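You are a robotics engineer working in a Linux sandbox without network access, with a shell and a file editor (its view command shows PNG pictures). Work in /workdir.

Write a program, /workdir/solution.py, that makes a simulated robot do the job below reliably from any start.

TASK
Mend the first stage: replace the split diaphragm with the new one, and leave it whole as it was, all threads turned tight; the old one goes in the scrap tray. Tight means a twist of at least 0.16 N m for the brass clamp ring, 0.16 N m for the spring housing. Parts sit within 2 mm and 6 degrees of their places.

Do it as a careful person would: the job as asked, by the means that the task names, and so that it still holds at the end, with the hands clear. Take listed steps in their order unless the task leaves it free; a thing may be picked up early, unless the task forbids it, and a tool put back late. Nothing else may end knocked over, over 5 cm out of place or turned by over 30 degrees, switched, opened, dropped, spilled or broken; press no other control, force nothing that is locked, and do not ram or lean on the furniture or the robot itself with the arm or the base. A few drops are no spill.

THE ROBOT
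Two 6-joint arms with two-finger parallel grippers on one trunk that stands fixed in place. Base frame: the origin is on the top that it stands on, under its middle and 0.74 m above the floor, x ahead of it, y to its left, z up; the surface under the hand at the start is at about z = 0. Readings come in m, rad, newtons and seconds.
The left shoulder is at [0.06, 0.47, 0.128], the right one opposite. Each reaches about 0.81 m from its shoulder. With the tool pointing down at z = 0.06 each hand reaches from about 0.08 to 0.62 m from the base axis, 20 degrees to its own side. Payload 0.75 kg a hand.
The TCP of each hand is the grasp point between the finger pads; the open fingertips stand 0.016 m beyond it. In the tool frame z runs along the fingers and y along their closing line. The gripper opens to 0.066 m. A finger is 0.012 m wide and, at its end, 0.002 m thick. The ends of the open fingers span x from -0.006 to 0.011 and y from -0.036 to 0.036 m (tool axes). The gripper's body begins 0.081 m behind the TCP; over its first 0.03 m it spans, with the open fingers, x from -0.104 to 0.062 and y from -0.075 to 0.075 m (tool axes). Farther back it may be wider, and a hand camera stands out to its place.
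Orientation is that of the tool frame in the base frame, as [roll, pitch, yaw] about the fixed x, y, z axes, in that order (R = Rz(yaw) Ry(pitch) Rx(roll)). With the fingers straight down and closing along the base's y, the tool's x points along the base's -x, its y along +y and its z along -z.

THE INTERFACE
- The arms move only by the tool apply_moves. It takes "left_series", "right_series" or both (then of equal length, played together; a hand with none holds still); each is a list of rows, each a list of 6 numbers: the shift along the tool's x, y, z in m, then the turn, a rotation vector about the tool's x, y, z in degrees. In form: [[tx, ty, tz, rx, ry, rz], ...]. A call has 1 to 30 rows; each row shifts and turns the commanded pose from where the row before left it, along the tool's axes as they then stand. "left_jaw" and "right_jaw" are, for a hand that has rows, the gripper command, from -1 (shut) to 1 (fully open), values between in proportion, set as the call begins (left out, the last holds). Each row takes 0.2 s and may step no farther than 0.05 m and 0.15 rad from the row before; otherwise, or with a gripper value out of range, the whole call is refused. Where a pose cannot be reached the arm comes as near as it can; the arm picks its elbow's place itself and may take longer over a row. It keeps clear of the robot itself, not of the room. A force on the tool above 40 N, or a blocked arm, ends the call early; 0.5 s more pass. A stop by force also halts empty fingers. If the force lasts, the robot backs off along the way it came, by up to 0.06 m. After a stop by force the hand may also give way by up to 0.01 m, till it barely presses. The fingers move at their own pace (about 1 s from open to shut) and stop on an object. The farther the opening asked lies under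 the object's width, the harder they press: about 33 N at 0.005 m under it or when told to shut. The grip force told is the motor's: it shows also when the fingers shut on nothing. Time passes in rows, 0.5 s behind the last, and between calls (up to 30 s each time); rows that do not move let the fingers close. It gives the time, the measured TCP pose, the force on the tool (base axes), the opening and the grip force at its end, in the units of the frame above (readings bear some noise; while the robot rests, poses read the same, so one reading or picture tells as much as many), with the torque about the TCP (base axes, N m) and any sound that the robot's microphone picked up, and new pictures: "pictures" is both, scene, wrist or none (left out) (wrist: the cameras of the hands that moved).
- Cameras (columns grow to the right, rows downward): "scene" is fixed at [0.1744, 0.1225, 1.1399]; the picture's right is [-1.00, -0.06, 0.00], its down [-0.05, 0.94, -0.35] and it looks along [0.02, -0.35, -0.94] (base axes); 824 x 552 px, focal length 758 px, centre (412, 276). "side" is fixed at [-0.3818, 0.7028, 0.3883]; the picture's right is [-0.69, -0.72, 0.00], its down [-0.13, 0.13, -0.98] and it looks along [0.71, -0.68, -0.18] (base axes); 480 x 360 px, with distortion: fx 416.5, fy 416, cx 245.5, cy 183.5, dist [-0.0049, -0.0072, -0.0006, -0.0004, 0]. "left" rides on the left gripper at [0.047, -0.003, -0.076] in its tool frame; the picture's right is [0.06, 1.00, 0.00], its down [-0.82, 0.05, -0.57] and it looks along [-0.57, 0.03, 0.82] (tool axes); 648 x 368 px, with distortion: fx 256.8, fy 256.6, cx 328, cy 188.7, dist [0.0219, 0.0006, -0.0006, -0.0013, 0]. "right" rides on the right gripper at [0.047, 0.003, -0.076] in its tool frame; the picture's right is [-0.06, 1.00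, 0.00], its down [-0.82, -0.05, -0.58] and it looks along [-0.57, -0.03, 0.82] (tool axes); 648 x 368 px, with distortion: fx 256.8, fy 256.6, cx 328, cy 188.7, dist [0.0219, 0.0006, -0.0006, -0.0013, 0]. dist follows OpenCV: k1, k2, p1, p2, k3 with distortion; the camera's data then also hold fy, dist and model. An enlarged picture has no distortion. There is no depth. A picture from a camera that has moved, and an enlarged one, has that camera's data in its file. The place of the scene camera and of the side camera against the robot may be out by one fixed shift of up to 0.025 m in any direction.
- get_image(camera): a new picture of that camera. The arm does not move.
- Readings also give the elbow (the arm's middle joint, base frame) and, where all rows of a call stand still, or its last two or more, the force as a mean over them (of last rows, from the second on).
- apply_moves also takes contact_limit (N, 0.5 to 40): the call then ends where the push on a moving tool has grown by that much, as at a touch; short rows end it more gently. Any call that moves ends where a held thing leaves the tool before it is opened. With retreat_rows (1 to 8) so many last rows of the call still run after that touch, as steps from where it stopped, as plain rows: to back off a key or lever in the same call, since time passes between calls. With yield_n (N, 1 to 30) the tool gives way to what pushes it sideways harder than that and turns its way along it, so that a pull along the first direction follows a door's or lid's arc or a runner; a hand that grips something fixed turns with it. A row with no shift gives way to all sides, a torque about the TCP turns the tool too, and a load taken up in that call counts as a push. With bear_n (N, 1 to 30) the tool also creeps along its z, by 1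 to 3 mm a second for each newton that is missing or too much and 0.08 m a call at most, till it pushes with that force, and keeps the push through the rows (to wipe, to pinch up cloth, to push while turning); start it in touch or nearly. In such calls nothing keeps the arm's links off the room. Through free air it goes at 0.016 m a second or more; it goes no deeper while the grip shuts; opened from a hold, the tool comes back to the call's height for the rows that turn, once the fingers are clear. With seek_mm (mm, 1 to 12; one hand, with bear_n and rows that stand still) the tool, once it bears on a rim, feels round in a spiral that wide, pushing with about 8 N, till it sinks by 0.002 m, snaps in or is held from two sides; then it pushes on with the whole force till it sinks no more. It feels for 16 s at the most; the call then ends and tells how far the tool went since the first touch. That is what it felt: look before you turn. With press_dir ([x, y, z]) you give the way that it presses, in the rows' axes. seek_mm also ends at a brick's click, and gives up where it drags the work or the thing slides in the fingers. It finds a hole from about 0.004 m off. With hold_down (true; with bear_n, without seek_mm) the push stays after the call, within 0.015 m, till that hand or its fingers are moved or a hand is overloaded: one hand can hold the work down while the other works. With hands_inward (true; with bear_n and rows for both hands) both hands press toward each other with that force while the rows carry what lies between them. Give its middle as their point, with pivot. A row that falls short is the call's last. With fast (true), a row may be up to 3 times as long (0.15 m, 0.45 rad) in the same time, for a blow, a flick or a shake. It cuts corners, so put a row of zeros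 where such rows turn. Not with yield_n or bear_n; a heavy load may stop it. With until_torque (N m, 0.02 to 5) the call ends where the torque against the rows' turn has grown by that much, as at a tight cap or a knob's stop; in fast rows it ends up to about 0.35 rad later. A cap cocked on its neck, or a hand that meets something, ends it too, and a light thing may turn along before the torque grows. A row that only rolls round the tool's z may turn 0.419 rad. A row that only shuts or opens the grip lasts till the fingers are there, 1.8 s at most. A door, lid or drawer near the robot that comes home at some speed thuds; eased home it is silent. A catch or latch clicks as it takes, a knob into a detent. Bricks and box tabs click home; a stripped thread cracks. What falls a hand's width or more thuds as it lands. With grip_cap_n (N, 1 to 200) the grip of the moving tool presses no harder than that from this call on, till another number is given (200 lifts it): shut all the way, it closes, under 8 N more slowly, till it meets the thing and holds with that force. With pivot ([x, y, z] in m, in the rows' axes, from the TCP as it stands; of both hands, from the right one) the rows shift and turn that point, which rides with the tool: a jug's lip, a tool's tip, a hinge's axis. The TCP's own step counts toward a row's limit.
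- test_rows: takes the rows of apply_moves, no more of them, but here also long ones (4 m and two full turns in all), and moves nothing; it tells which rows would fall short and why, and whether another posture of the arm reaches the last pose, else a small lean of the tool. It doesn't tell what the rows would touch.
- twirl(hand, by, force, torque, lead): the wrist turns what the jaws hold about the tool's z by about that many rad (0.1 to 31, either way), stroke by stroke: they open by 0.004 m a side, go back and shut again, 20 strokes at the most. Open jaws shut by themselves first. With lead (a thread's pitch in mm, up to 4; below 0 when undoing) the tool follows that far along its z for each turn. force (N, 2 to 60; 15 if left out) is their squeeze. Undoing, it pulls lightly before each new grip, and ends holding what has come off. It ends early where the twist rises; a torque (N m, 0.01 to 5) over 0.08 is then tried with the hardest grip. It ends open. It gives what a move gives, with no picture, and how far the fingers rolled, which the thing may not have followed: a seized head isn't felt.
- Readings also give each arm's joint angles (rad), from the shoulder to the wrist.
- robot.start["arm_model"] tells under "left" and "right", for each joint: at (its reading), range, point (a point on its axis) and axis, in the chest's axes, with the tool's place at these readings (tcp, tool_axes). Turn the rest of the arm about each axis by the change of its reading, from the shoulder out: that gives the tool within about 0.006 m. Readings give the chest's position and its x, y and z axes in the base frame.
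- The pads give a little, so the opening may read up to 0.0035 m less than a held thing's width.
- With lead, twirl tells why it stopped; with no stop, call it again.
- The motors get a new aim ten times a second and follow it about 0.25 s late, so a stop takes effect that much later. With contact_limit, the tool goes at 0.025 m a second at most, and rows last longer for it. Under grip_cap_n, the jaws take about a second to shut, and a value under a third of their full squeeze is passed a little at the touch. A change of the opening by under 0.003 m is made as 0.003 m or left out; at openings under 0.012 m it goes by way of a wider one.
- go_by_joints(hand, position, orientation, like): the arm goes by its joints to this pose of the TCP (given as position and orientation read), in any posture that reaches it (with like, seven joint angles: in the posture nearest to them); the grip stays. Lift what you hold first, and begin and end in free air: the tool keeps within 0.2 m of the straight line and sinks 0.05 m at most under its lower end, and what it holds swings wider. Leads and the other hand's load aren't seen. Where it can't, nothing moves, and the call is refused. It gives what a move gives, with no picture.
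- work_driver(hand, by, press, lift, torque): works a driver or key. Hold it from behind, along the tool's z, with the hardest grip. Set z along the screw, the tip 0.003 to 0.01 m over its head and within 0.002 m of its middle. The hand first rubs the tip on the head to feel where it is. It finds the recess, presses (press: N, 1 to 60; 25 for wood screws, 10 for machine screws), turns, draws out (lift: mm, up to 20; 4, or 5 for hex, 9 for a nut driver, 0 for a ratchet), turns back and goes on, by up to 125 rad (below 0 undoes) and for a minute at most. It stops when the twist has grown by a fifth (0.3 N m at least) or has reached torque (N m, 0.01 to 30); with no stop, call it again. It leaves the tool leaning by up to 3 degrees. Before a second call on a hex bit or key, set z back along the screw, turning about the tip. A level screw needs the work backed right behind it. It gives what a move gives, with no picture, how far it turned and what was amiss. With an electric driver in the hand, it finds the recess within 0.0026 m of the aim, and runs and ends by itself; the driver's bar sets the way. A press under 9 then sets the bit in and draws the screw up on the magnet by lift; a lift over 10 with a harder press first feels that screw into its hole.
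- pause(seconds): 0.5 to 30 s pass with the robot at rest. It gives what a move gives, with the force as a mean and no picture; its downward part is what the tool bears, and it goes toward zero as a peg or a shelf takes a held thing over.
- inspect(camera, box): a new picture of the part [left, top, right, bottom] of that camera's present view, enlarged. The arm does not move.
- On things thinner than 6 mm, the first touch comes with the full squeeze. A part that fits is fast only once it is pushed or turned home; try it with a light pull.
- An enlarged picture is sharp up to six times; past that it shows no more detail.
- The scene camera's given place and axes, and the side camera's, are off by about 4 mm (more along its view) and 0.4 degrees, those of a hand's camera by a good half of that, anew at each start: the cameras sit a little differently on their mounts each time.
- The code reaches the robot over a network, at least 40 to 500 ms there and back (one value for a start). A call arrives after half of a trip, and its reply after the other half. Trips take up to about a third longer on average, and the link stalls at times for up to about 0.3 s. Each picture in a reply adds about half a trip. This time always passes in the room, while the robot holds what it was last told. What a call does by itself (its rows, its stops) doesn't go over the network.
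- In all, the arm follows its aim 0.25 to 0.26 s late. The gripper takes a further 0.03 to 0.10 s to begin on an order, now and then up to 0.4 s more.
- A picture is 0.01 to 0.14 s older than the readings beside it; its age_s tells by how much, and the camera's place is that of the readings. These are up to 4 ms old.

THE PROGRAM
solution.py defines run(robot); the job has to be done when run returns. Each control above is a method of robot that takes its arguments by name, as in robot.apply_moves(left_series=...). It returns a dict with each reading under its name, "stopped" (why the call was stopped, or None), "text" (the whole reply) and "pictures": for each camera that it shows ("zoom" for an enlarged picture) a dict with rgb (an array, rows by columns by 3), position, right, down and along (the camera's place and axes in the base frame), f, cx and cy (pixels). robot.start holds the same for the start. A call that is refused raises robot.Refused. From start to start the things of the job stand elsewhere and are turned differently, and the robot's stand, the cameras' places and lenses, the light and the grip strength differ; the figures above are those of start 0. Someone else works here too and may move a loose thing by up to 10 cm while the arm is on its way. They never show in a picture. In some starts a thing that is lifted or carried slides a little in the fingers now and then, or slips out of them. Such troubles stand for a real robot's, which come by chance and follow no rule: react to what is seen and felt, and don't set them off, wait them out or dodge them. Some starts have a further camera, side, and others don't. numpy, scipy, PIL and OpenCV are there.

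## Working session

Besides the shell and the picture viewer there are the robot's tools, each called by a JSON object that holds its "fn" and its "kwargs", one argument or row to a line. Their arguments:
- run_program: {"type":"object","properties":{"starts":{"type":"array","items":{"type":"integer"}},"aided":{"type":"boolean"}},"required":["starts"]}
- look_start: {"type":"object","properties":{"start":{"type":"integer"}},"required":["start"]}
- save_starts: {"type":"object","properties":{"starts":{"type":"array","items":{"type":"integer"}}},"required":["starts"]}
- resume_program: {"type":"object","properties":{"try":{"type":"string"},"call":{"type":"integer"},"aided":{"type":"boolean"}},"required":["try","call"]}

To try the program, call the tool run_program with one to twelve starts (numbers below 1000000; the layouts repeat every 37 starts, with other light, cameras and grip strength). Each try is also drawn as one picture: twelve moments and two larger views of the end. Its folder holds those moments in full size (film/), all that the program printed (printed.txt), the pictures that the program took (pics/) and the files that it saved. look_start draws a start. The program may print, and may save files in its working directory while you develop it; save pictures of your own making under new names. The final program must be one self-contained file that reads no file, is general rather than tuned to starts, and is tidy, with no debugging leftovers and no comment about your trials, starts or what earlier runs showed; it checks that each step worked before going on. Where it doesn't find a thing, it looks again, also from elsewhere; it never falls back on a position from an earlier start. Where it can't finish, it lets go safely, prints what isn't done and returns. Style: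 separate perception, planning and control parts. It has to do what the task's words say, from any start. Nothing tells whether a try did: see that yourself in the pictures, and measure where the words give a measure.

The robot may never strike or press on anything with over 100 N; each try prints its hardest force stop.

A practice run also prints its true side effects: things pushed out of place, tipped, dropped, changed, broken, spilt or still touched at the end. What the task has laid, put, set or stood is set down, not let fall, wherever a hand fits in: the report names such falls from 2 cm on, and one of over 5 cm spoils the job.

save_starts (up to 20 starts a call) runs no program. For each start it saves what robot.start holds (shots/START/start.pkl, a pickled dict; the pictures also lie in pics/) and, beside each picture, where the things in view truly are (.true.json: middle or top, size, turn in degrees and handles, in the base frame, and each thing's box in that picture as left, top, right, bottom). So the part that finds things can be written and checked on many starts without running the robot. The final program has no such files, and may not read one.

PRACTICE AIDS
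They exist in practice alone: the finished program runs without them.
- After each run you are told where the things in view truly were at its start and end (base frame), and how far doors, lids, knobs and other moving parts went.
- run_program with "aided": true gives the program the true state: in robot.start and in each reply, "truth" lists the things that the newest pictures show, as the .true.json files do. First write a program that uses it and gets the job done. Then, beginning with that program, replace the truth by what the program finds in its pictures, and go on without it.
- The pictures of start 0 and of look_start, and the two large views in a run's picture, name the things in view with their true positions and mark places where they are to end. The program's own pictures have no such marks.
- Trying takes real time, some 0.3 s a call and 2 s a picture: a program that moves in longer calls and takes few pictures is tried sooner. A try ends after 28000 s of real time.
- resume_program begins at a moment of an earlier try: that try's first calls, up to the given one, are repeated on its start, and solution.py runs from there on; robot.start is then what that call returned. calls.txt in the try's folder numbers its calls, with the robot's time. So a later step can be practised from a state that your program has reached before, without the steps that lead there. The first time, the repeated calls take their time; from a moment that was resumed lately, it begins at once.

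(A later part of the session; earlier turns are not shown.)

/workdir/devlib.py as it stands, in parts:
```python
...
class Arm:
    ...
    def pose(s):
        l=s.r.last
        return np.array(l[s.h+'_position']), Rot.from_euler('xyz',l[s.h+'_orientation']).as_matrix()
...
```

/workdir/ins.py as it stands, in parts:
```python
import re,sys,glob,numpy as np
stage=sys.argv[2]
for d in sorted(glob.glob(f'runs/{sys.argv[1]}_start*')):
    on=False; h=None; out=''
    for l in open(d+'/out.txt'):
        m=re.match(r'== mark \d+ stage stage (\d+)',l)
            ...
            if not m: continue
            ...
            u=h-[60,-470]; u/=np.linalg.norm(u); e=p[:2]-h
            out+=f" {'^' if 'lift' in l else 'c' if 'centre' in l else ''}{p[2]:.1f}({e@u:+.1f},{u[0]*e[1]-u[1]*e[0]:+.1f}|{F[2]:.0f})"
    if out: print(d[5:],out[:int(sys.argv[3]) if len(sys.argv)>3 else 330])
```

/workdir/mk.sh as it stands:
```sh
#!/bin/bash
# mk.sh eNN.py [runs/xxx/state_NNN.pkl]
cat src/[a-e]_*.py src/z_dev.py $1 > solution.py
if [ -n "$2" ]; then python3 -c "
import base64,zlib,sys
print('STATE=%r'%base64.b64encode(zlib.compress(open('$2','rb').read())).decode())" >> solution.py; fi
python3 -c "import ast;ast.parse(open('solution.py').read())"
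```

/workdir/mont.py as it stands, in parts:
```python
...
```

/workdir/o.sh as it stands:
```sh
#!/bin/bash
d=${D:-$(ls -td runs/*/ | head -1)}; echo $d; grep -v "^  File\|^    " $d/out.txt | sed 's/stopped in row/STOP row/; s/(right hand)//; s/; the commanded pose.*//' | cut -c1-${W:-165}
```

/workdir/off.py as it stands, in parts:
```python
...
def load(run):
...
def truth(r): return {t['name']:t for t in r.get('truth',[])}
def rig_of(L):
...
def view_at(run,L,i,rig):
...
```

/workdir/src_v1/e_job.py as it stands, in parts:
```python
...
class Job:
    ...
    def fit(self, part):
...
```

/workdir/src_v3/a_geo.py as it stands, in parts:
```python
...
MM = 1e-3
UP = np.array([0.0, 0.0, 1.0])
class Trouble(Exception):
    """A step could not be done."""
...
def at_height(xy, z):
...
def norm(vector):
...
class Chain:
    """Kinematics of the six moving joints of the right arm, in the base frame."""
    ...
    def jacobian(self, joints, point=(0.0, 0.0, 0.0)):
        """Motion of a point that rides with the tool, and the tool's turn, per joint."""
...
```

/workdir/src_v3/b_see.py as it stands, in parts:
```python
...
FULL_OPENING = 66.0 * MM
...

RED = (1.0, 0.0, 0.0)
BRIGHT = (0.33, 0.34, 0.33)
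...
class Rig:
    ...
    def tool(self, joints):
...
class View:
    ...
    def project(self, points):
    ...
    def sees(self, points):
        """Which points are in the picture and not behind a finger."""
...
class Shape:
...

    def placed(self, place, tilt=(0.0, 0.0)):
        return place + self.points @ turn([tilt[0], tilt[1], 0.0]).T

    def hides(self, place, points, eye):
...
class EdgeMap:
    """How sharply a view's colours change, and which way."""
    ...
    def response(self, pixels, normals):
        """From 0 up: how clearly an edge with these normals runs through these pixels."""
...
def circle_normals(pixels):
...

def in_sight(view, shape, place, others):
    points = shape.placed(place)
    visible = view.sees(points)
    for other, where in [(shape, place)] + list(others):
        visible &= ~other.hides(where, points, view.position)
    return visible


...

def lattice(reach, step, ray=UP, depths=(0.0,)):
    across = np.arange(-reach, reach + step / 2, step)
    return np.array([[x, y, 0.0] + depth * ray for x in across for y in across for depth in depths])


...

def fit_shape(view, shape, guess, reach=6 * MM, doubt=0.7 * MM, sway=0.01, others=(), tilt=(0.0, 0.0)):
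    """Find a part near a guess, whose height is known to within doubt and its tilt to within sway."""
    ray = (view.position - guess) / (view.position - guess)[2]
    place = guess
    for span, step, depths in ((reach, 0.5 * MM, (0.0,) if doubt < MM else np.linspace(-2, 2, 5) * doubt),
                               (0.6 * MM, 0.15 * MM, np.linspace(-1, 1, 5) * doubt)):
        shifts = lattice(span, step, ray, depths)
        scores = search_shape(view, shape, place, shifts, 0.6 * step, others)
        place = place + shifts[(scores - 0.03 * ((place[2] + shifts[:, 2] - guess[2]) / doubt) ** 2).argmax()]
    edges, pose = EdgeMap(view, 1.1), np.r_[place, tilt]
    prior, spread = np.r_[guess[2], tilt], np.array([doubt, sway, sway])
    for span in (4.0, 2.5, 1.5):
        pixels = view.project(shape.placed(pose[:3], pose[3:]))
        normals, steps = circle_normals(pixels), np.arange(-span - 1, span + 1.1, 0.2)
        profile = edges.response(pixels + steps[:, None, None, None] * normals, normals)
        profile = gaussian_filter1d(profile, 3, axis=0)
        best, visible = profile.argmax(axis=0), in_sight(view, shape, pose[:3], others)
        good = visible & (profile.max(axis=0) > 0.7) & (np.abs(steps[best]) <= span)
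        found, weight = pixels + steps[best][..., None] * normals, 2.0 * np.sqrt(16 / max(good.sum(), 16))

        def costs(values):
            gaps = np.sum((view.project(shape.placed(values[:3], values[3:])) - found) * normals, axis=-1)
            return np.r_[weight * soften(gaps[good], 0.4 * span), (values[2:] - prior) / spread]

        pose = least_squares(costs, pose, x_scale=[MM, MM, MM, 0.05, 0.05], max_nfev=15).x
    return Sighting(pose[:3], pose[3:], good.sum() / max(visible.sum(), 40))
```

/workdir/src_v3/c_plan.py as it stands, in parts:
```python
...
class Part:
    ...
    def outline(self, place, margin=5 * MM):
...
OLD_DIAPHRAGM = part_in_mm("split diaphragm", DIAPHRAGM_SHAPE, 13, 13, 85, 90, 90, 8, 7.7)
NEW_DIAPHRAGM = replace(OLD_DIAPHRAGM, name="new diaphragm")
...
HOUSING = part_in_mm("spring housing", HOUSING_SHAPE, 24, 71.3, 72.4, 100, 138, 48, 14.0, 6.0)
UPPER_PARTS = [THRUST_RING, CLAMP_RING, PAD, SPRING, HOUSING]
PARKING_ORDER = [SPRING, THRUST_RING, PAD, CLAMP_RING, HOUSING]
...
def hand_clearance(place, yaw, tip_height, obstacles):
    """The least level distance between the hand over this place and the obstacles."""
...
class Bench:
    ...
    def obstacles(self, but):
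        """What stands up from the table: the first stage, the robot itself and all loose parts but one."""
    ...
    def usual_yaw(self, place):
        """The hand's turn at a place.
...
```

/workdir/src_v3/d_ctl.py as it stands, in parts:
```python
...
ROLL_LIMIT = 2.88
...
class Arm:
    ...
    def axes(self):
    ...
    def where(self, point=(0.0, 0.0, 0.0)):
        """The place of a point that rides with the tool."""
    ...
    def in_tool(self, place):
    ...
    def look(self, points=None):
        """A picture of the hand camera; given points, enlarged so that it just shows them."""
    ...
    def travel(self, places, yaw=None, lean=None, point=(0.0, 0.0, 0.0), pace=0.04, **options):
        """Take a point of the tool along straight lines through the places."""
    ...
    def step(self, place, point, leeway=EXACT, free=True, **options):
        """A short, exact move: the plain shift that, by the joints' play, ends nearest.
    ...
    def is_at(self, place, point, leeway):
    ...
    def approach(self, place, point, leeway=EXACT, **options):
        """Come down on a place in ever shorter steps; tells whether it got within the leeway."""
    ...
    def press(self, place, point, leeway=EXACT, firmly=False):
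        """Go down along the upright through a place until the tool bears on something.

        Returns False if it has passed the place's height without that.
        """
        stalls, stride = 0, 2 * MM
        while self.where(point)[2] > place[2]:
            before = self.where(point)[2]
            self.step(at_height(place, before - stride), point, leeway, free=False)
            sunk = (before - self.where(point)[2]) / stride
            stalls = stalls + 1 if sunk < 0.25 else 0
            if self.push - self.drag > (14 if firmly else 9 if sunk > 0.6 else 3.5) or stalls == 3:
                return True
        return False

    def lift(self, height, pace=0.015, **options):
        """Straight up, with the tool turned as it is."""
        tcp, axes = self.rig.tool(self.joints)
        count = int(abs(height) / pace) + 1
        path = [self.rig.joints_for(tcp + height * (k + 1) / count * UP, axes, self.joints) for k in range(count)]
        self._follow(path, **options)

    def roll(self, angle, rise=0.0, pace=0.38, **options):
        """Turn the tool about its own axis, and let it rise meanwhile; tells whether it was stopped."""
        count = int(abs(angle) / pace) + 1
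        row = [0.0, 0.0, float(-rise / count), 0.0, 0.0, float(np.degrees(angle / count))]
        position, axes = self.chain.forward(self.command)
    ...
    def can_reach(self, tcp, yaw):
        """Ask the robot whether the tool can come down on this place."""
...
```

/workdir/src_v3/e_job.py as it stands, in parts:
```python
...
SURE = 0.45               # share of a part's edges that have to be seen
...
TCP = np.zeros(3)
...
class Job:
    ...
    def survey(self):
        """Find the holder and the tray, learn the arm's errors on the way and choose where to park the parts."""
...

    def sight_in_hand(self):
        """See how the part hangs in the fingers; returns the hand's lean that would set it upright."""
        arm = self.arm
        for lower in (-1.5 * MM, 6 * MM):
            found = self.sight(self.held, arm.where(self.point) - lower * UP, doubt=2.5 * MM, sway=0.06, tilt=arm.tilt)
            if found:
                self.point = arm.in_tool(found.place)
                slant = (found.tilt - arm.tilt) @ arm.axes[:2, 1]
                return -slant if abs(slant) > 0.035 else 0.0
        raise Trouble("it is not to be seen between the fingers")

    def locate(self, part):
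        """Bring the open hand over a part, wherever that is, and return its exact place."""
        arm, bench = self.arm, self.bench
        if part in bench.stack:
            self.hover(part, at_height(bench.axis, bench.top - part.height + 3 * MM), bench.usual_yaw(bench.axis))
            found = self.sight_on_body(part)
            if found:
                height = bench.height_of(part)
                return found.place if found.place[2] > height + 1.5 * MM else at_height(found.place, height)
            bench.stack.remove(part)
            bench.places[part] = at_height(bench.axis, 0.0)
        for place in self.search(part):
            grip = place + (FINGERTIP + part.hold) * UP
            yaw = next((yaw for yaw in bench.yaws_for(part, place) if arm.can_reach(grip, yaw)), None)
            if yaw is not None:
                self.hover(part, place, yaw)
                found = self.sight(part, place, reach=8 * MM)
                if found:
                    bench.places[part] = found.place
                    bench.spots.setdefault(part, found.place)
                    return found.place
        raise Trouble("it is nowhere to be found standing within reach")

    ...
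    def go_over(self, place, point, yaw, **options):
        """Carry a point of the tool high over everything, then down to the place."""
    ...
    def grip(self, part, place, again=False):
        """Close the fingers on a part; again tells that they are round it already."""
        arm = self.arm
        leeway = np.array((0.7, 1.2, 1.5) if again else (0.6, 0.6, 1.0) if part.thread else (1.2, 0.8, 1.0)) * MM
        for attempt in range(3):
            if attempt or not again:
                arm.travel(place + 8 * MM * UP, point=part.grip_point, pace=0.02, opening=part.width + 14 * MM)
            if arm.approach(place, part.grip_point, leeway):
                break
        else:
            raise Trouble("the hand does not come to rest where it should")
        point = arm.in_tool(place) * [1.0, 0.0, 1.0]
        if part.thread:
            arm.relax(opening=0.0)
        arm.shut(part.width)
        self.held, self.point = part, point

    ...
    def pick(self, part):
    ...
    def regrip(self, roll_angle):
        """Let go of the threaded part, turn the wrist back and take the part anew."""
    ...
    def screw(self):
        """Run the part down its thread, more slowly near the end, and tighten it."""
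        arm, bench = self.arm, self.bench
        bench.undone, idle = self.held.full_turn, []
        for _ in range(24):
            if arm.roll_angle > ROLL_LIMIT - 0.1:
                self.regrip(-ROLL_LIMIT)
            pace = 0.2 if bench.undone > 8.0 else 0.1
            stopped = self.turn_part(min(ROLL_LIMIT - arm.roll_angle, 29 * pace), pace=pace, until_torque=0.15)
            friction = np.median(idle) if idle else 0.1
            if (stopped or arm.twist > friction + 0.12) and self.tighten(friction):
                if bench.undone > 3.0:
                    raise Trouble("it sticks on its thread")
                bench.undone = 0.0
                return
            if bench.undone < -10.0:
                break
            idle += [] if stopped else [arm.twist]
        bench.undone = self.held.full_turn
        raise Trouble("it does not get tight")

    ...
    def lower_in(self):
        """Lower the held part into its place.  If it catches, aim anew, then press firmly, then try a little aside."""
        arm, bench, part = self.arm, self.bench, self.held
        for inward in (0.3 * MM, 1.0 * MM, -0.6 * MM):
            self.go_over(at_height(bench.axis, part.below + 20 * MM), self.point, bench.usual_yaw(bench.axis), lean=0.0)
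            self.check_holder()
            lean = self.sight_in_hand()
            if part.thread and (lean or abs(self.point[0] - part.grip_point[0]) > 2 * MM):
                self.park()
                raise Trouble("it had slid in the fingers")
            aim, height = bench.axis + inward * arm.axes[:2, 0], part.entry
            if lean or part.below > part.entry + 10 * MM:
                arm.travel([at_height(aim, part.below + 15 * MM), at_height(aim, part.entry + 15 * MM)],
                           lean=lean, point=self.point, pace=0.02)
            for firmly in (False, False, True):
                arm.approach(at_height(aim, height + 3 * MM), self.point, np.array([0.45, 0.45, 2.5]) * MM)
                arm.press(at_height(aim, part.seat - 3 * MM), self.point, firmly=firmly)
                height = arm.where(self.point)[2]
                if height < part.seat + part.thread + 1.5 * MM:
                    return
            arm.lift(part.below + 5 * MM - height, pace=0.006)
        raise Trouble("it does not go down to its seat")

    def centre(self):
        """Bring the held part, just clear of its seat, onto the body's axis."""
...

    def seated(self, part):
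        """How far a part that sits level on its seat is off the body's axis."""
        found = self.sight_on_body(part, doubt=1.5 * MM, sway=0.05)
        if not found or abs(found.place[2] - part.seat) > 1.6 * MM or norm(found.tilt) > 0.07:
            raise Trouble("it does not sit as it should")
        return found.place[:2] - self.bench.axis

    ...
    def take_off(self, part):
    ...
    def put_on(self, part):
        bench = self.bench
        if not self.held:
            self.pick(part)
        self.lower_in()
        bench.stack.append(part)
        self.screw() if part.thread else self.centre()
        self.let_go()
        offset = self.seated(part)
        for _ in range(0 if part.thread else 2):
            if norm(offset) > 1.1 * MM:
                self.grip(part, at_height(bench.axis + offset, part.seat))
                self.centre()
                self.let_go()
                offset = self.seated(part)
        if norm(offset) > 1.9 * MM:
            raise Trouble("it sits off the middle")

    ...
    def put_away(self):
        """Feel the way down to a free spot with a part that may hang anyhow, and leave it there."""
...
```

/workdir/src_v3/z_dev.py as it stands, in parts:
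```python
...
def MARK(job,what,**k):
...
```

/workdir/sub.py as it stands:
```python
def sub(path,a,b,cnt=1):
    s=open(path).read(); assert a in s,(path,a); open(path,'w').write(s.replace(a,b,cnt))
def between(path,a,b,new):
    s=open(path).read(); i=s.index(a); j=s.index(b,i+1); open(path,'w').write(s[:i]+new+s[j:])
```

View /tmp/m.png

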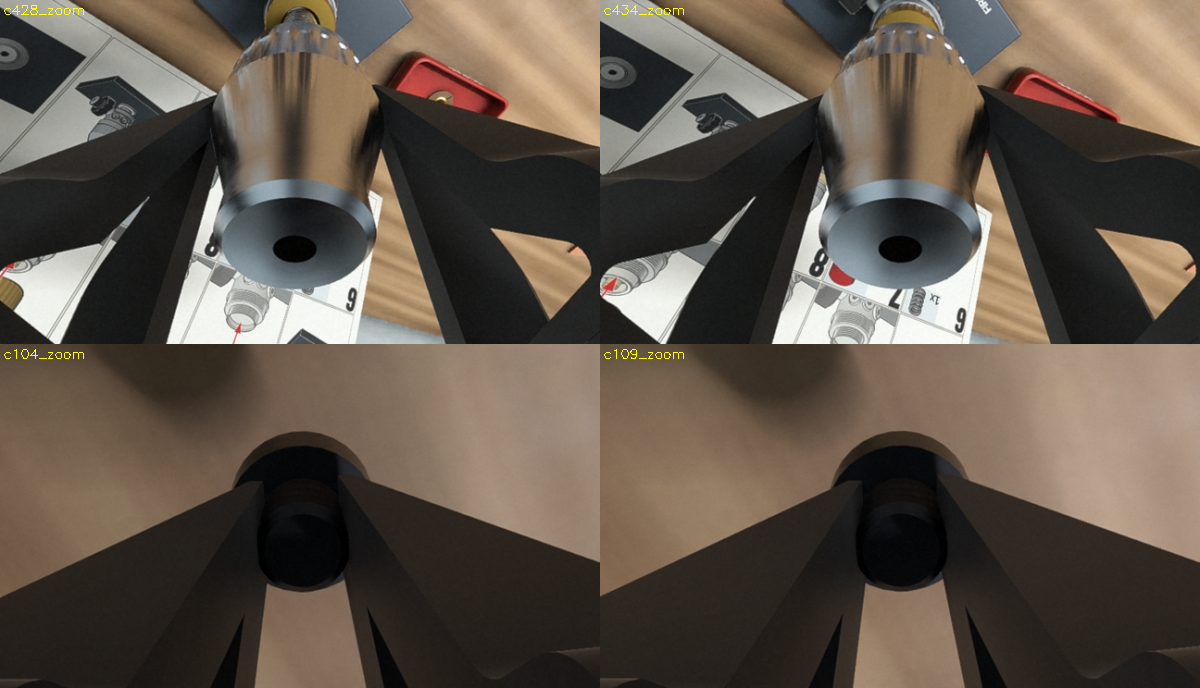

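```bash
cd /workdir && c(){ D=runs/028_start$1 W=${3:-175} ./o.sh | grep -v "^runs" | sed -n "$2p" | sed 's/ | brass.*; first.*//; s/ ; first.*//; s/lower_in.//;s/j6=[^ ]* //;s/Tz.*//'; echo; }; c 15 299,322 150; c 19 291,310 150
```

```text
#295 approach.step t=425 p=[ 291.8 -326.9   99.2] tilt=[ 0.8 -0.6] F=[-4, -2, 2] 
#296 press.step t=426 p=[ 292.  -327.    96.9] tilt=[ 0.6 -0.3] F=[-8, -4, -3] 
#297 press.step t=427 p=[ 291.3 -327.    94.4] tilt=[ 0.6 -0.4] F=[5, 2, 3] 
#298 press.step t=429 p=[ 291.5 -326.7   92.4] tilt=[ 0.8 -0.6] F=[4, 2, 3] 
#299 press.step t=430 p=[ 292.  -326.5   90.4] tilt=[ 0.7 -0.5] F=[-6, -2, 0] 
#300 press.step t=431 p=[ 292.8 -326.4   89.8] tilt=[ 0.9 -0.6] F=[7, 5, 8] 
#301 press.step t=432 p=[ 293.  -326.3   89. ] tilt=[ 1.  -0.9] F=[8, 5, 10] 
#302 approach.step t=434 p=[ 291.2 -327.    87.3] tilt=[ 0.9 -0.6] F=[10, 6, -4] 
#303 approach.step t=435 p=[ 289.4 -328.6   91.4] tilt=[0.4 0.3] F=[-4, -1, -5] 
#304 approach.step t=437 p=[ 292.3 -325.6   93.4] tilt=[ 0.7 -0.1] F=[-7, -6, -3] 
#305 approach.step t=438 p=[ 292.5 -327.2   93.7] tilt=[0.6 0.1] F=[-3, -1, -5] 
#306 press.step t=439 p=[ 292.4 -327.    94. ] tilt=[0.5 0. ] F=[1, -1, -4] 
#307 press.step t=440 p=[ 291.8 -327.1   94.1] tilt=[0.5 0.2] F=[0, -1, -4] 
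#308 press.step t=441 p=[ 292.  -326.1   94.4] tilt=[0.5 0.1] F=[0, 0, -1] 
#309 approach.step t=443 p=[ 291.9 -327.2   97.2] tilt=[0.3 0.5] F=[-3, -1, -7] 
#310 press.step t=444 p=[ 292.3 -326.9   97.5] tilt=[0.4 0.3] F=[-1, -1, -3] 
#311 press.step t=445 p=[ 291.6 -326.4   97.6] tilt=[0.4 0.4] F=[1, 0, -5] 
#312 press.step t=446 p=[ 292.6 -326.2   97.6] tilt=[0.4 0.2] F=[1, 1, -1] 
#313 put_on.lift t=447 p=[ 293.  -327.2  103. ] tilt=[ 0.3 -0. ] F=[0, 1, -8] 
#314 go_over.travel t=448 p=[ 291.7 -325.9  117.7] tilt=[ 0.2 -0. ] F=[1, 0, -9] 
  #315 holder [ 291.9 -326.6] 1.749 n=65
  #316 fit sight_in_hand.sight clamp ring d=[-0.3 -0.2 -1.1] at [ 291.5 -325.6  118. ] tilt=[-1.8  3.8] share=0.80 | brass [290, -327, 117] y
#317 set_down.go_over.travel t=453 p=[ 180.7 -179.5   23.8] tilt=[-0.4 -0.5] F=[1, 1, 4] 
  #318 fit set_down.sight_in_hand.sight clamp ring d=[ 0.1  0.4 -1.7] at [ 180.7 -179.    23.6] tilt=[-4.   1.4] share=0.84 | brass [180, -180, 22] y-

#287 press.step t=369 p=[ 278.7 -322.5   90.5] tilt=[ 0.7 -0.8] F=[-6, -4, -1] 
#288 press.step t=370 p=[ 280.7 -321.3   89.8] tilt=[ 1.1 -1.3] F=[4, 2, 8] 
#289 press.step t=371 p=[ 280.7 -321.2   89.6] tilt=[ 1.1 -1.4] F=[8, 5, 8] 
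#290 approach.step t=372 p=[ 278.6 -322.4   88.5] tilt=[ 0.9 -1.1] F=[16, 9, -6] 
#291 approach.step t=374 p=[ 276.3 -324.3   92.6] tilt=[ 0.2 -0.1] F=[-2, -2, -8] 
#292 approach.step t=375 p=[ 279.8 -322.    92.7] tilt=[ 0.8 -1.1] F=[-3, -3, 1] 
#293 approach.step t=376 p=[ 278.2 -322.2   92.9] tilt=[ 0.6 -0.7] F=[-2, -2, -4] 
#294 press.step t=378 p=[ 279.2 -322.3   92.6] tilt=[ 0.7 -0.9] F=[-6, -3, -1] 
#295 press.step t=378 p=[ 280.1 -321.9   92.9] tilt=[ 0.8 -1. ] F=[-3, -2, 0] 
#296 press.step t=380 p=[ 279.7 -322.2   93. ] tilt=[ 0.7 -1. ] F=[-3, -2, -3] 
#297 approach.step t=381 p=[ 277.2 -323.1   94.9] tilt=[ 0.2 -0.2] F=[-1, -3, -6] 
#298 approach.step t=382 p=[ 278.8 -322.1   96.3] tilt=[ 0.4 -0.4] F=[-4, -2, -6] 
#299 press.step t=383 p=[ 279.4 -321.9   96.4] tilt=[ 0.4 -0.5] F=[-1, -1, 0] 
#300 press.step t=384 p=[ 279.5 -322.4   96.7] tilt=[ 0.5 -0.5] F=[0, 1, -4] 
#301 press.step t=385 p=[ 278.7 -322.    97. ] tilt=[ 0.4 -0.4] F=[-1, -1, -5] 
#302 put_on.lift t=386 p=[ 279.2 -321.9  103.6] tilt=[ 0.4 -0.4] F=[0, 0, -8] 
#303 go_over.travel t=387 p=[ 278.6 -322.1  117.6] tilt=[ 0.3 -0.3] F=[1, -1, -10] 
  #304 holder [ 279.3 -322.4] 1.724 n=66
  #305 fit sight_in_hand.sight clamp ring d=[-0.1  0.  -1.3] at [ 278.6 -322.3  117.9] tilt=[-1.5  2.4] share=0.78 | brass [280, -324, 117] y
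#306 set_down.go_over.travel t=391 p=[ 179.6 -110.    23.5] tilt=[-0.5 -0.3] F=[2, 2, 4] 
```

```bash
cd /workdir && cat > t19.py <<'E'
from off import *
rows=[]
for run in sorted(glob.glob('runs/02[78]_*')):
    L=load(run[5:]); ch=Chain(L[0][2]); prev=None; side=np.zeros(6); cmdside=None
    for i,(n,k,d) in enumerate(L):
        if n!='apply_moves': continue
        q=np.array(d['right_joint angles'])[Chain.MOVING]; p=np.array(d['right_position'])
        if prev is not None:
            dq=q-prev[0]
            if d['by']=='lower_in.press.step' and d['right_contact_force'][2]<6 and prev[2]<6:
                u=p[:2]-[0.06,-0.47]; u/=norm(u); J=ch.jacobian(q)
                rows.append(np.r_[dq[1:3]*1e3,side[1:3],(p-prev[1])[:2]@u*1e3,(p-prev[1])[2]*1e3,J[:2,1]@u,J[2,1],J[:2,2]@u,J[2,2]])
            side=np.where(np.abs(dq)>0.0012,np.sign(dq),side)
        prev=q,p,d['right_contact_force'][2]
R=np.array(rows); print(len(R),'J',R[:,6:].mean(0))
for name,m in [('same+',(R[:,3]>0)&(R[:,1]>1.2)),('same-',(R[:,3]<0)&(R[:,1]<-1.2)),('rev to +',(R[:,3]<0)&(R[:,1]>1.2)),('rev to -',(R[:,3]>0)&(R[:,1]<-1.2)),('still',abs(R[:,1])<=1.2)]:
    print(name,m.sum(),'mean',R[m][:,[0,1,4,5]].mean(0),'sd',R[m][:,[0,1,4,5]].std(0))
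E
python3 t19.py
```

```text
600 J [-0.009 -0.266 -0.314 -0.275]
same+ 382 mean [ 1.5    6.196 -0.123 -2.106] sd [2.247 2.443 0.62  0.578]
same- 6 mean [ 0.5   -2.5    0.354  0.2  ] sd [1.803 1.118 0.42  0.141]
rev to + 28 mean [ 0.214  5.929 -0.253 -1.561] sd [0.773 2.359 0.647 0.619]
rev to - 36 mean [ 7.222 -2.472  0.823 -1.414] sd [2.888 0.928 0.582 0.783]
still 148 mean [ 6.135  0.014  0.43  -1.617] sd [3.328 0.348 0.459 0.911]
```

```bash
cd /workdir && python3 - <<'E'
from sub import *
between('src/b_see.py',"def in_sight(view","def lattice(",'''def in_sight(view, shape, place, others, tilt):
    """Which of the shape's points are to be seen; others are the (shape, place) that may hide them."""
    visible = view.sees(shape.placed(place, tilt)) & ~shape.hides(place, shape.placed(place), view.position)
    for other, where in others:
        visible &= ~other.hides(where, shape.placed(place, tilt), view.position)
    return visible


def search_shape(view, shape, place, shifts, blur, others=(), tilt=LEVEL, every=1):
    """Scores of the shape at each shift from a place; blur is a length at that place."""
    visible = in_sight(view, shape, place, others, tilt)[:, ::every]
    edges = EdgeMap(view, max(0.8, blur * view.focal[0] / norm(view.position - place)))
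    scores = []
    for some in np.array_split(shifts, len(shifts) // 2000 + 1):
        pixels = view.project(some[:, None, None] + shape.placed(place, tilt)[:, ::every])
        scores.append((np.minimum(edges.response(pixels, circle_normals(pixels)), 3.5) * visible).sum(axis=(1, 2)))
    return np.concatenate(scores) / max(visible.sum(), 30)


''')
sub('src/b_see.py',"others=(), tilt=(0.0, 0.0)):\n    \"\"\"Find","others=(), tilt=LEVEL):\n    \"\"\"Find")
sub('src/b_see.py',"def placed(self, place, tilt=(0.0, 0.0))","def placed(self, place, tilt=LEVEL)")
sub('src/b_see.py',"RED = (1.0, 0.0, 0.0)","LEVEL = (0.0, 0.0)  # a part's tilt about the base's x and y\nRED = (1.0, 0.0, 0.0)")
sub('src/b_see.py',"""    ray = (view.position - guess) / (view.position - guess)[2]
    place = guess
""","""    ray = view.position - shape.placed(guess)[0].mean(axis=0)
    ray, place = ray / ray[2], guess
""")
sub('src/b_see.py',"scores = search_shape(view, shape, place, shifts, 0.6 * step, others)","scores = search_shape(view, shape, place, shifts, 0.6 * step, others, tilt)")
sub('src/b_see.py',"in_sight(view, shape, pose[:3], others)\n","in_sight(view, shape, pose[:3], others, pose[3:])\n")
E
cat > t20.py <<'E'
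from off import *
PARTS={p.name:p for p in [OLD_DIAPHRAGM,NEW_DIAPHRAGM]+UPPER_PARTS}
def refit(run,n,slants=(0,)):
    L=load(run); F=[f for f in pickle.load(open(f'runs/{run}/fits.pkl','rb')) if f['n']==n][0]; rig=rig_of(L); v=view_at(run,L,n,rig); v.opening+=3*MM
    part=PARTS[F['part']]; ax=rig.tool(v.joints)[1]
    for s in slants:
        k=dict(F['k']); k['tilt']=k['tilt']+s*ax[:2,1]; t=time.time()
        f=fit_shape(v,part.shape,F['guess'],**k); print(run,n,s,'d',(f.place-F['guess'])*1e3,'slant',np.degrees((f.tilt-F['k']['tilt'])@ax[:2,1]).round(1),f'share {f.share:.2f} was {F["share"]:.2f} {time.time()-t:.2f}s')
if __name__=='__main__':
    refit('028_start16',428,(0,.12,-.12)); refit('028_start16',429); refit('028_start13',104,(0,.12,-.12)); refit('028_start13',109,(0,.12,-.12))
E
python3 t20.py
```

```text
028_start16 428 0 d [-0.812 -0.503 -1.959] slant -0.2 share 0.78 was 0.21 0.21s
028_start16 428 0.12 d [-5.251 -7.346  0.858] slant 5.6 share 0.23 was 0.21 0.17s
028_start16 428 -0.12 d [ 0.155  0.392 -2.13 ] slant -1.0 share 0.75 was 0.21 0.19s
028_start16 429 0 d [-0.48  -0.814  5.455] slant -0.2 share 0.77 was 0.26 0.17s
028_start13 104 0 d [ 1.849  3.675 -7.377] slant 0.4 share 0.33 was 0.36 0.22s
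028_start13 104 0.12 d [-1.571 -3.268  2.321] slant 10.2 share 0.28 was 0.36 0.22s
028_start13 104 -0.12 d [ 0.994  2.096 -1.171] slant -7.1 share 0.69 was 0.36 0.20s
028_start13 109 0 d [ 0.538  2.015 -1.189] slant -7.0 share 0.79 was 0.47 0.20s
028_start13 109 0.12 d [-1.129 -3.346  4.481] slant 2.7 share 0.31 was 0.47 0.25s
028_start13 109 -0.12 d [ 0.534  2.01  -1.156] slant -7.1 share 0.79 was 0.47 0.20s
```

```bash
cd /workdir && python3 - <<'E'
from sub import *
open('src/b_see.py','a').write('''

def fit_best(view, shape, guesses, **doubts):
    """The first clear fit from these guesses (place, tilt), or else the best of them."""
    fits = []
    for place, tilt in guesses:
        fits.append(fit_shape(view, shape, place, tilt=tilt, **doubts))
        if fits[-1].share > 0.65:
            break
    return max(fits, key=lambda fit: fit.share)
''')
between('src/e_job.py',"    def sight_in_hand(self):","    def locate(",'''    def sight_in_hand(self):
        """See how the part hangs in the fingers; returns the hand's lean that would set it upright."""
        arm, part = self.arm, self.held
        place, closing = arm.where(self.point), arm.axes[:2, 1]
        guesses = [(place + higher * UP, arm.tilt + slant * closing)
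                   for higher in (1.5 * MM, -6 * MM) for slant in (0.0, -0.14, 0.14)]
        found = fit_best(arm.look(part.outline(place)), part.shape, guesses, doubt=2.5 * MM, sway=0.06)
        if found.share < SURE:
            self.put_away()
            raise Trouble("it was not to be made out between the fingers")
        self.point = arm.in_tool(found.place)
        slant = (found.tilt - arm.tilt) @ closing
        return -slant if abs(slant) > 0.035 else 0.0

''')
sub('src/e_job.py',"""        leeway = np.array((0.7, 1.2, 1.5) if again else (0.6, 0.6, 1.0) if part.thread else (1.2, 0.8, 1.0)) * MM
""","""        fixed = part in self.bench.stack and not again
        leeway = np.array([0.7 * MM if part.thread else 1.2 * MM, 0.7 * MM if fixed else 1.2 * MM,
                           max(1.5 * MM if again else 1.0 * MM, part.hold / 6)])
""")
sub('src/e_job.py',"""            if arm.roll_angle > ROLL_LIMIT - 0.1:
                self.regrip(-ROLL_LIMIT)
""","""            if arm.roll_angle > ROLL_LIMIT - 0.1:
                self.regrip(-ROLL_LIMIT)
                arm.lift(-1 * MM, free=False, rest=0)
""")
sub('src/e_job.py','"""Run the part down its thread, more slowly near the end, and tighten it."""','"""Run the part down its thread under a light push, more slowly near the end, and tighten it."""')
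between('src/e_job.py',"            aim, height = bench.axis + inward","    def seated(",'''            aim = bench.axis + inward * arm.axes[:2, 0]
            if lean or part.below > part.entry + 10 * MM:
                arm.travel([at_height(aim, part.below + 15 * MM), at_height(aim, part.entry + 15 * MM)],
                           lean=lean, point=self.point, pace=0.02)
            arm.approach(at_height(aim, part.entry + 3 * MM), self.point, np.array([0.45, 0.45, 2.5]) * MM)
            for firmly in (False, False, True):
                arm.press(at_height(aim, part.seat - 3 * MM), self.point, firmly=firmly)
                if arm.where(self.point)[2] < part.seat + part.thread + 1.5 * MM:
                    return
                arm.ease_over(aim, self.point)
            arm.lift(part.below + 5 * MM - arm.where(self.point)[2], pace=0.006)
        raise Trouble("it does not go down to its seat")

''')
sub('src/e_job.py',"self.screw() if part.thread else self.centre()","self.screw() if part.thread else self.arm.ease_over(bench.axis, self.point)")
sub('src/e_job.py',"                self.centre()\n","                self.arm.ease_over(bench.axis, self.point)\n")
between('src/d_ctl.py',"        stalls, stride = 0, 2 * MM","    def lift(",'''        stalls, stride = 0, 2 * MM
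        for _ in range(50):
            before = self.where(point)[2]
            if before < place[2]:
                return False
            self.step(at_height(place, before - stride), point, leeway, free=False)
            sunk, push = (before - self.where(point)[2]) / stride, self.push - self.drag
            stalls = stalls + 1 if sunk < 0.25 and push > -3 else 0
            if push > (14 if firmly else 9 if sunk > 0.6 else 3.5) or stalls == 3:
                return True
        raise Trouble("the hand does not come down")

    def ease_over(self, place, point):
        """Bring a point of the tool over a place, easing off what it bears on."""
        for _ in range(4):
            goal = at_height(place, self.where(point)[2] + 0.6 * MM)
            if self.is_at(goal, point, np.array([0.5, 0.5, 1.0]) * MM):
                return
            self.step(goal, point, free=False)

''')
sub('ins.py',"r'(lower_in|insert)\\.(press|lift|nudge)|centre'","r'(lower_in|insert)\\.(press|lift|nudge)|centre|ease_over'")
sub('ins.py',"'c' if 'centre' in l","'c' if 'centre' in l or 'ease' in l")
E
cat e22.py; grep "== mark" runs/028_start9/out.txt | tr '\n' ';'
```

```text
def main(r):
    job,d=restore(r); go_on(job,d['stage'])
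== mark 0 stage stage 0;== mark 19 stage stage 1;== mark 63 stage stage 2;== mark 84 stage stage 3;== mark 106 stage stage 4;== mark 152 stage stage 5;== mark 174 stage stage 6;== mark 201 stage stage 7;== mark 256 stage stage 8;== mark 283 stage stage 9;== mark 344 stage stage 10;== mark 371 stage stage 11;== mark 401 stage stage 12;
```

```bash
cd /workdir && python3 - <<'E'
from off import *
for run in ['027_start10','024_start5','024_start6','024_start7','024_start8']:
    L=load(run)
    for i in range(len(L)):
        t=truth(L[i][2]).get('spring housing')
        if t and t['tilt']>50 and 'scene' in L[i][2]['pictures']: print(run,i,t); break
E
ls runs/024_start5/*scene* runs/024_start5/pics | head; cat e25.py | head -30
```

```text
027_start10 544 {'name': 'spring housing', 'centre': [0.055, -0.083, 0.023], 'size': [0.048, 0.048, 0.071], 'yaw': 38.0, 'tilt': 105, 'foot_top_z': [-0.012, 0.059]}
024_start5 63 {'name': 'spring housing', 'centre': [0.353, -0.19, 0.023], 'size': [0.048, 0.048, 0.071], 'yaw': -132.0, 'tilt': 105, 'foot_top_z': [-0.017, 0.064]}
024_start6 65 {'name': 'spring housing', 'centre': [0.236, -0.108, 0.023], 'size': [0.048, 0.048, 0.071], 'yaw': -131.0, 'tilt': 105, 'foot_top_z': [-0.013, 0.059]}
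024_start7 60 {'name': 'spring housing', 'centre': [0.246, -0.188, 0.023], 'size': [0.048, 0.048, 0.071], 'yaw': 85.0, 'tilt': 104, 'foot_top_z': [-0.017, 0.062]}
024_start8 63 {'name': 'spring housing', 'centre': [0.139, -0.173, 0.023], 'size': [0.048, 0.048, 0.071], 'yaw': 27.0, 'tilt': 105, 'foot_top_z': [-0.016, 0.062]}
runs/024_start5/c063_scene.png
runs/024_start5/c079_scene.png
runs/024_start5/c094_scene.png
runs/024_start5/c131_scene.png
runs/024_start5/c148_scene.png
runs/024_start5/c166_scene.png

runs/024_start5/pics:
000_left.json
000_left.png
def main(r):
    job=Job(r); r.job=job; arm=job.arm; job.bench.holder=np.array([0.28,-0.32,1.57])
    arm.travel([0.27,-0.12,0.26],0.0,0.1)
    for y in np.arange(0.08,-0.2,-0.03):
        print('>> y=%.2f'%y,' '.join(''.join('RL'[k] if arm.can_reach(np.array([x,y,0.025]),yaw) else '.' for k,yaw in enumerate((np.arctan2(y+.47,x-.06),np.pi/2))) for x in np.arange(0.1,0.37,0.03)))
    r._r.test_rows(right_series=[[0.0]*6])
    arm.can_reach(np.array([0.28,0.03,0.025]),np.pi/2); print('>>',r.log[-1][2]['text'][:600])
    arm.can_reach(np.array([0.13,-0.08,0.025]),1.4); print('>>',r.log[-1][2]['text'][:600])
```

```bash
cd /workdir
cat > e26.py <<'E'
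def rest(job):
    job.go_over(np.r_[job.bench.shoulder+[0.2,-0.12],0.28],TCP,0.0,lean=0.0,opening=FULL_OPENING)
def scene_box(r,c,half=55):
    p=r.start['pictures']['scene']; l=np.array([p['right'],p['down'],p['along']])@(np.array(c)-p['position']); u=l[:2]/l[2]*p['f']+[p['cx'],p['cy']]
    return [float(v) for v in np.r_[u-[half*1.5,half],u+[half*1.5,half]]]
def main(r):
    job=Job(r); r.job=job; job.stage=0; arm=job.arm; bench=job.bench
    seed=int(abs(r.start['right_position'][0])*1e4+abs(r.start['right_position'][2])*1e5); rng=np.random.default_rng(seed)
    if seed%2: PARKING_ORDER.reverse()
    job.survey(); rest(job); r.get_image(camera='scene'); print('>> ref',r.n)
    job.stage=1; job.take_off(HOUSING)
    for k in range(5):
        job.pick(HOUSING); now=arm.where(job.point)
        arm.travel(at_height(now,0.06),point=job.point,rest=0)
        arm.travel(at_height(now+np.r_[rng.normal(0,.004*k,2),0],0.16),point=job.point,opening=HOUSING.width+1.5*MM)
        job.held=None; arm.travel(at_height(now,0.2),opening=FULL_OPENING); rest(job); r.pause(seconds=3); r.get_image(camera='scene')
        t={t['name']:t for t in r.log[-1][2]['truth']}.get('spring housing')
        print('>> drop',k,r.n,(now[:2]*1e3).round(),t and (t['centre'],t['tilt']))
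        if not t: return
        r.inspect(camera='scene',box=scene_box(r,t['centre']))
        off=bench.holder[:2]-r.truth['first stage body']['centre'][:2]; c=at_height(np.array(t['centre'][:2])+off,0.0)
        bench.places[HOUSING]=c
        if t['tilt']>20: break
    MARK(job,'lying')
    if t['tilt']>20:
        for yaw in bench.usual_yaw(c)+np.array([0,1.5,-1.5]):
            if arm.can_reach(c+0.1*UP,yaw) and hand_clearance(c,yaw,0.085,bench.obstacles(HOUSING))>0 and c[0]<0.33:
                job.go_over(c+0.1*UP,TCP,yaw,lean=0.0); arm.look(lattice(0.05,0.05)+c+0.02*UP); print('>> hand',r.n,yaw)
    if seed%5==0:
        arm.travel([0.27,-0.2,0.26],0.0,0.0)
        for y in np.arange(0.12,-0.42,-0.06):
            print('>> y=%.2f'%y,' '.join(''.join('R<L>'[k] if arm.can_reach(np.array([x,y,0.03]),np.arctan2(y+.47,x-.06)+d) else '.' for k,d in enumerate((0,1.4,2.7,-1.4))) for x in np.arange(0.04,0.24,0.03)))
E
./mk.sh e26.py; python3 - <<'E'
import pickle
for s in range(20):
    r=pickle.load(open(f'/workdir/shots/{s}/start.pkl','rb')); seed=int(abs(r['right_position'][0])*1e4+abs(r['right_position'][2])*1e5); print(s,seed%2,seed%5,end=' | ')
E
```

```text
0 0 4 | 1 0 1 | 2 1 0 | 3 1 0 | 4 1 4 | 5 0 0 | 6 0 2 | 7 0 1 | 8 0 1 | 9 0 2 | 10 0 0 | 11 1 3 | 12 1 1 | 13 1 1 | 14 1 4 | 15 1 4 | 16 0 1 | 17 1 4 | 18 1 0 | 19 1 4 | 
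```

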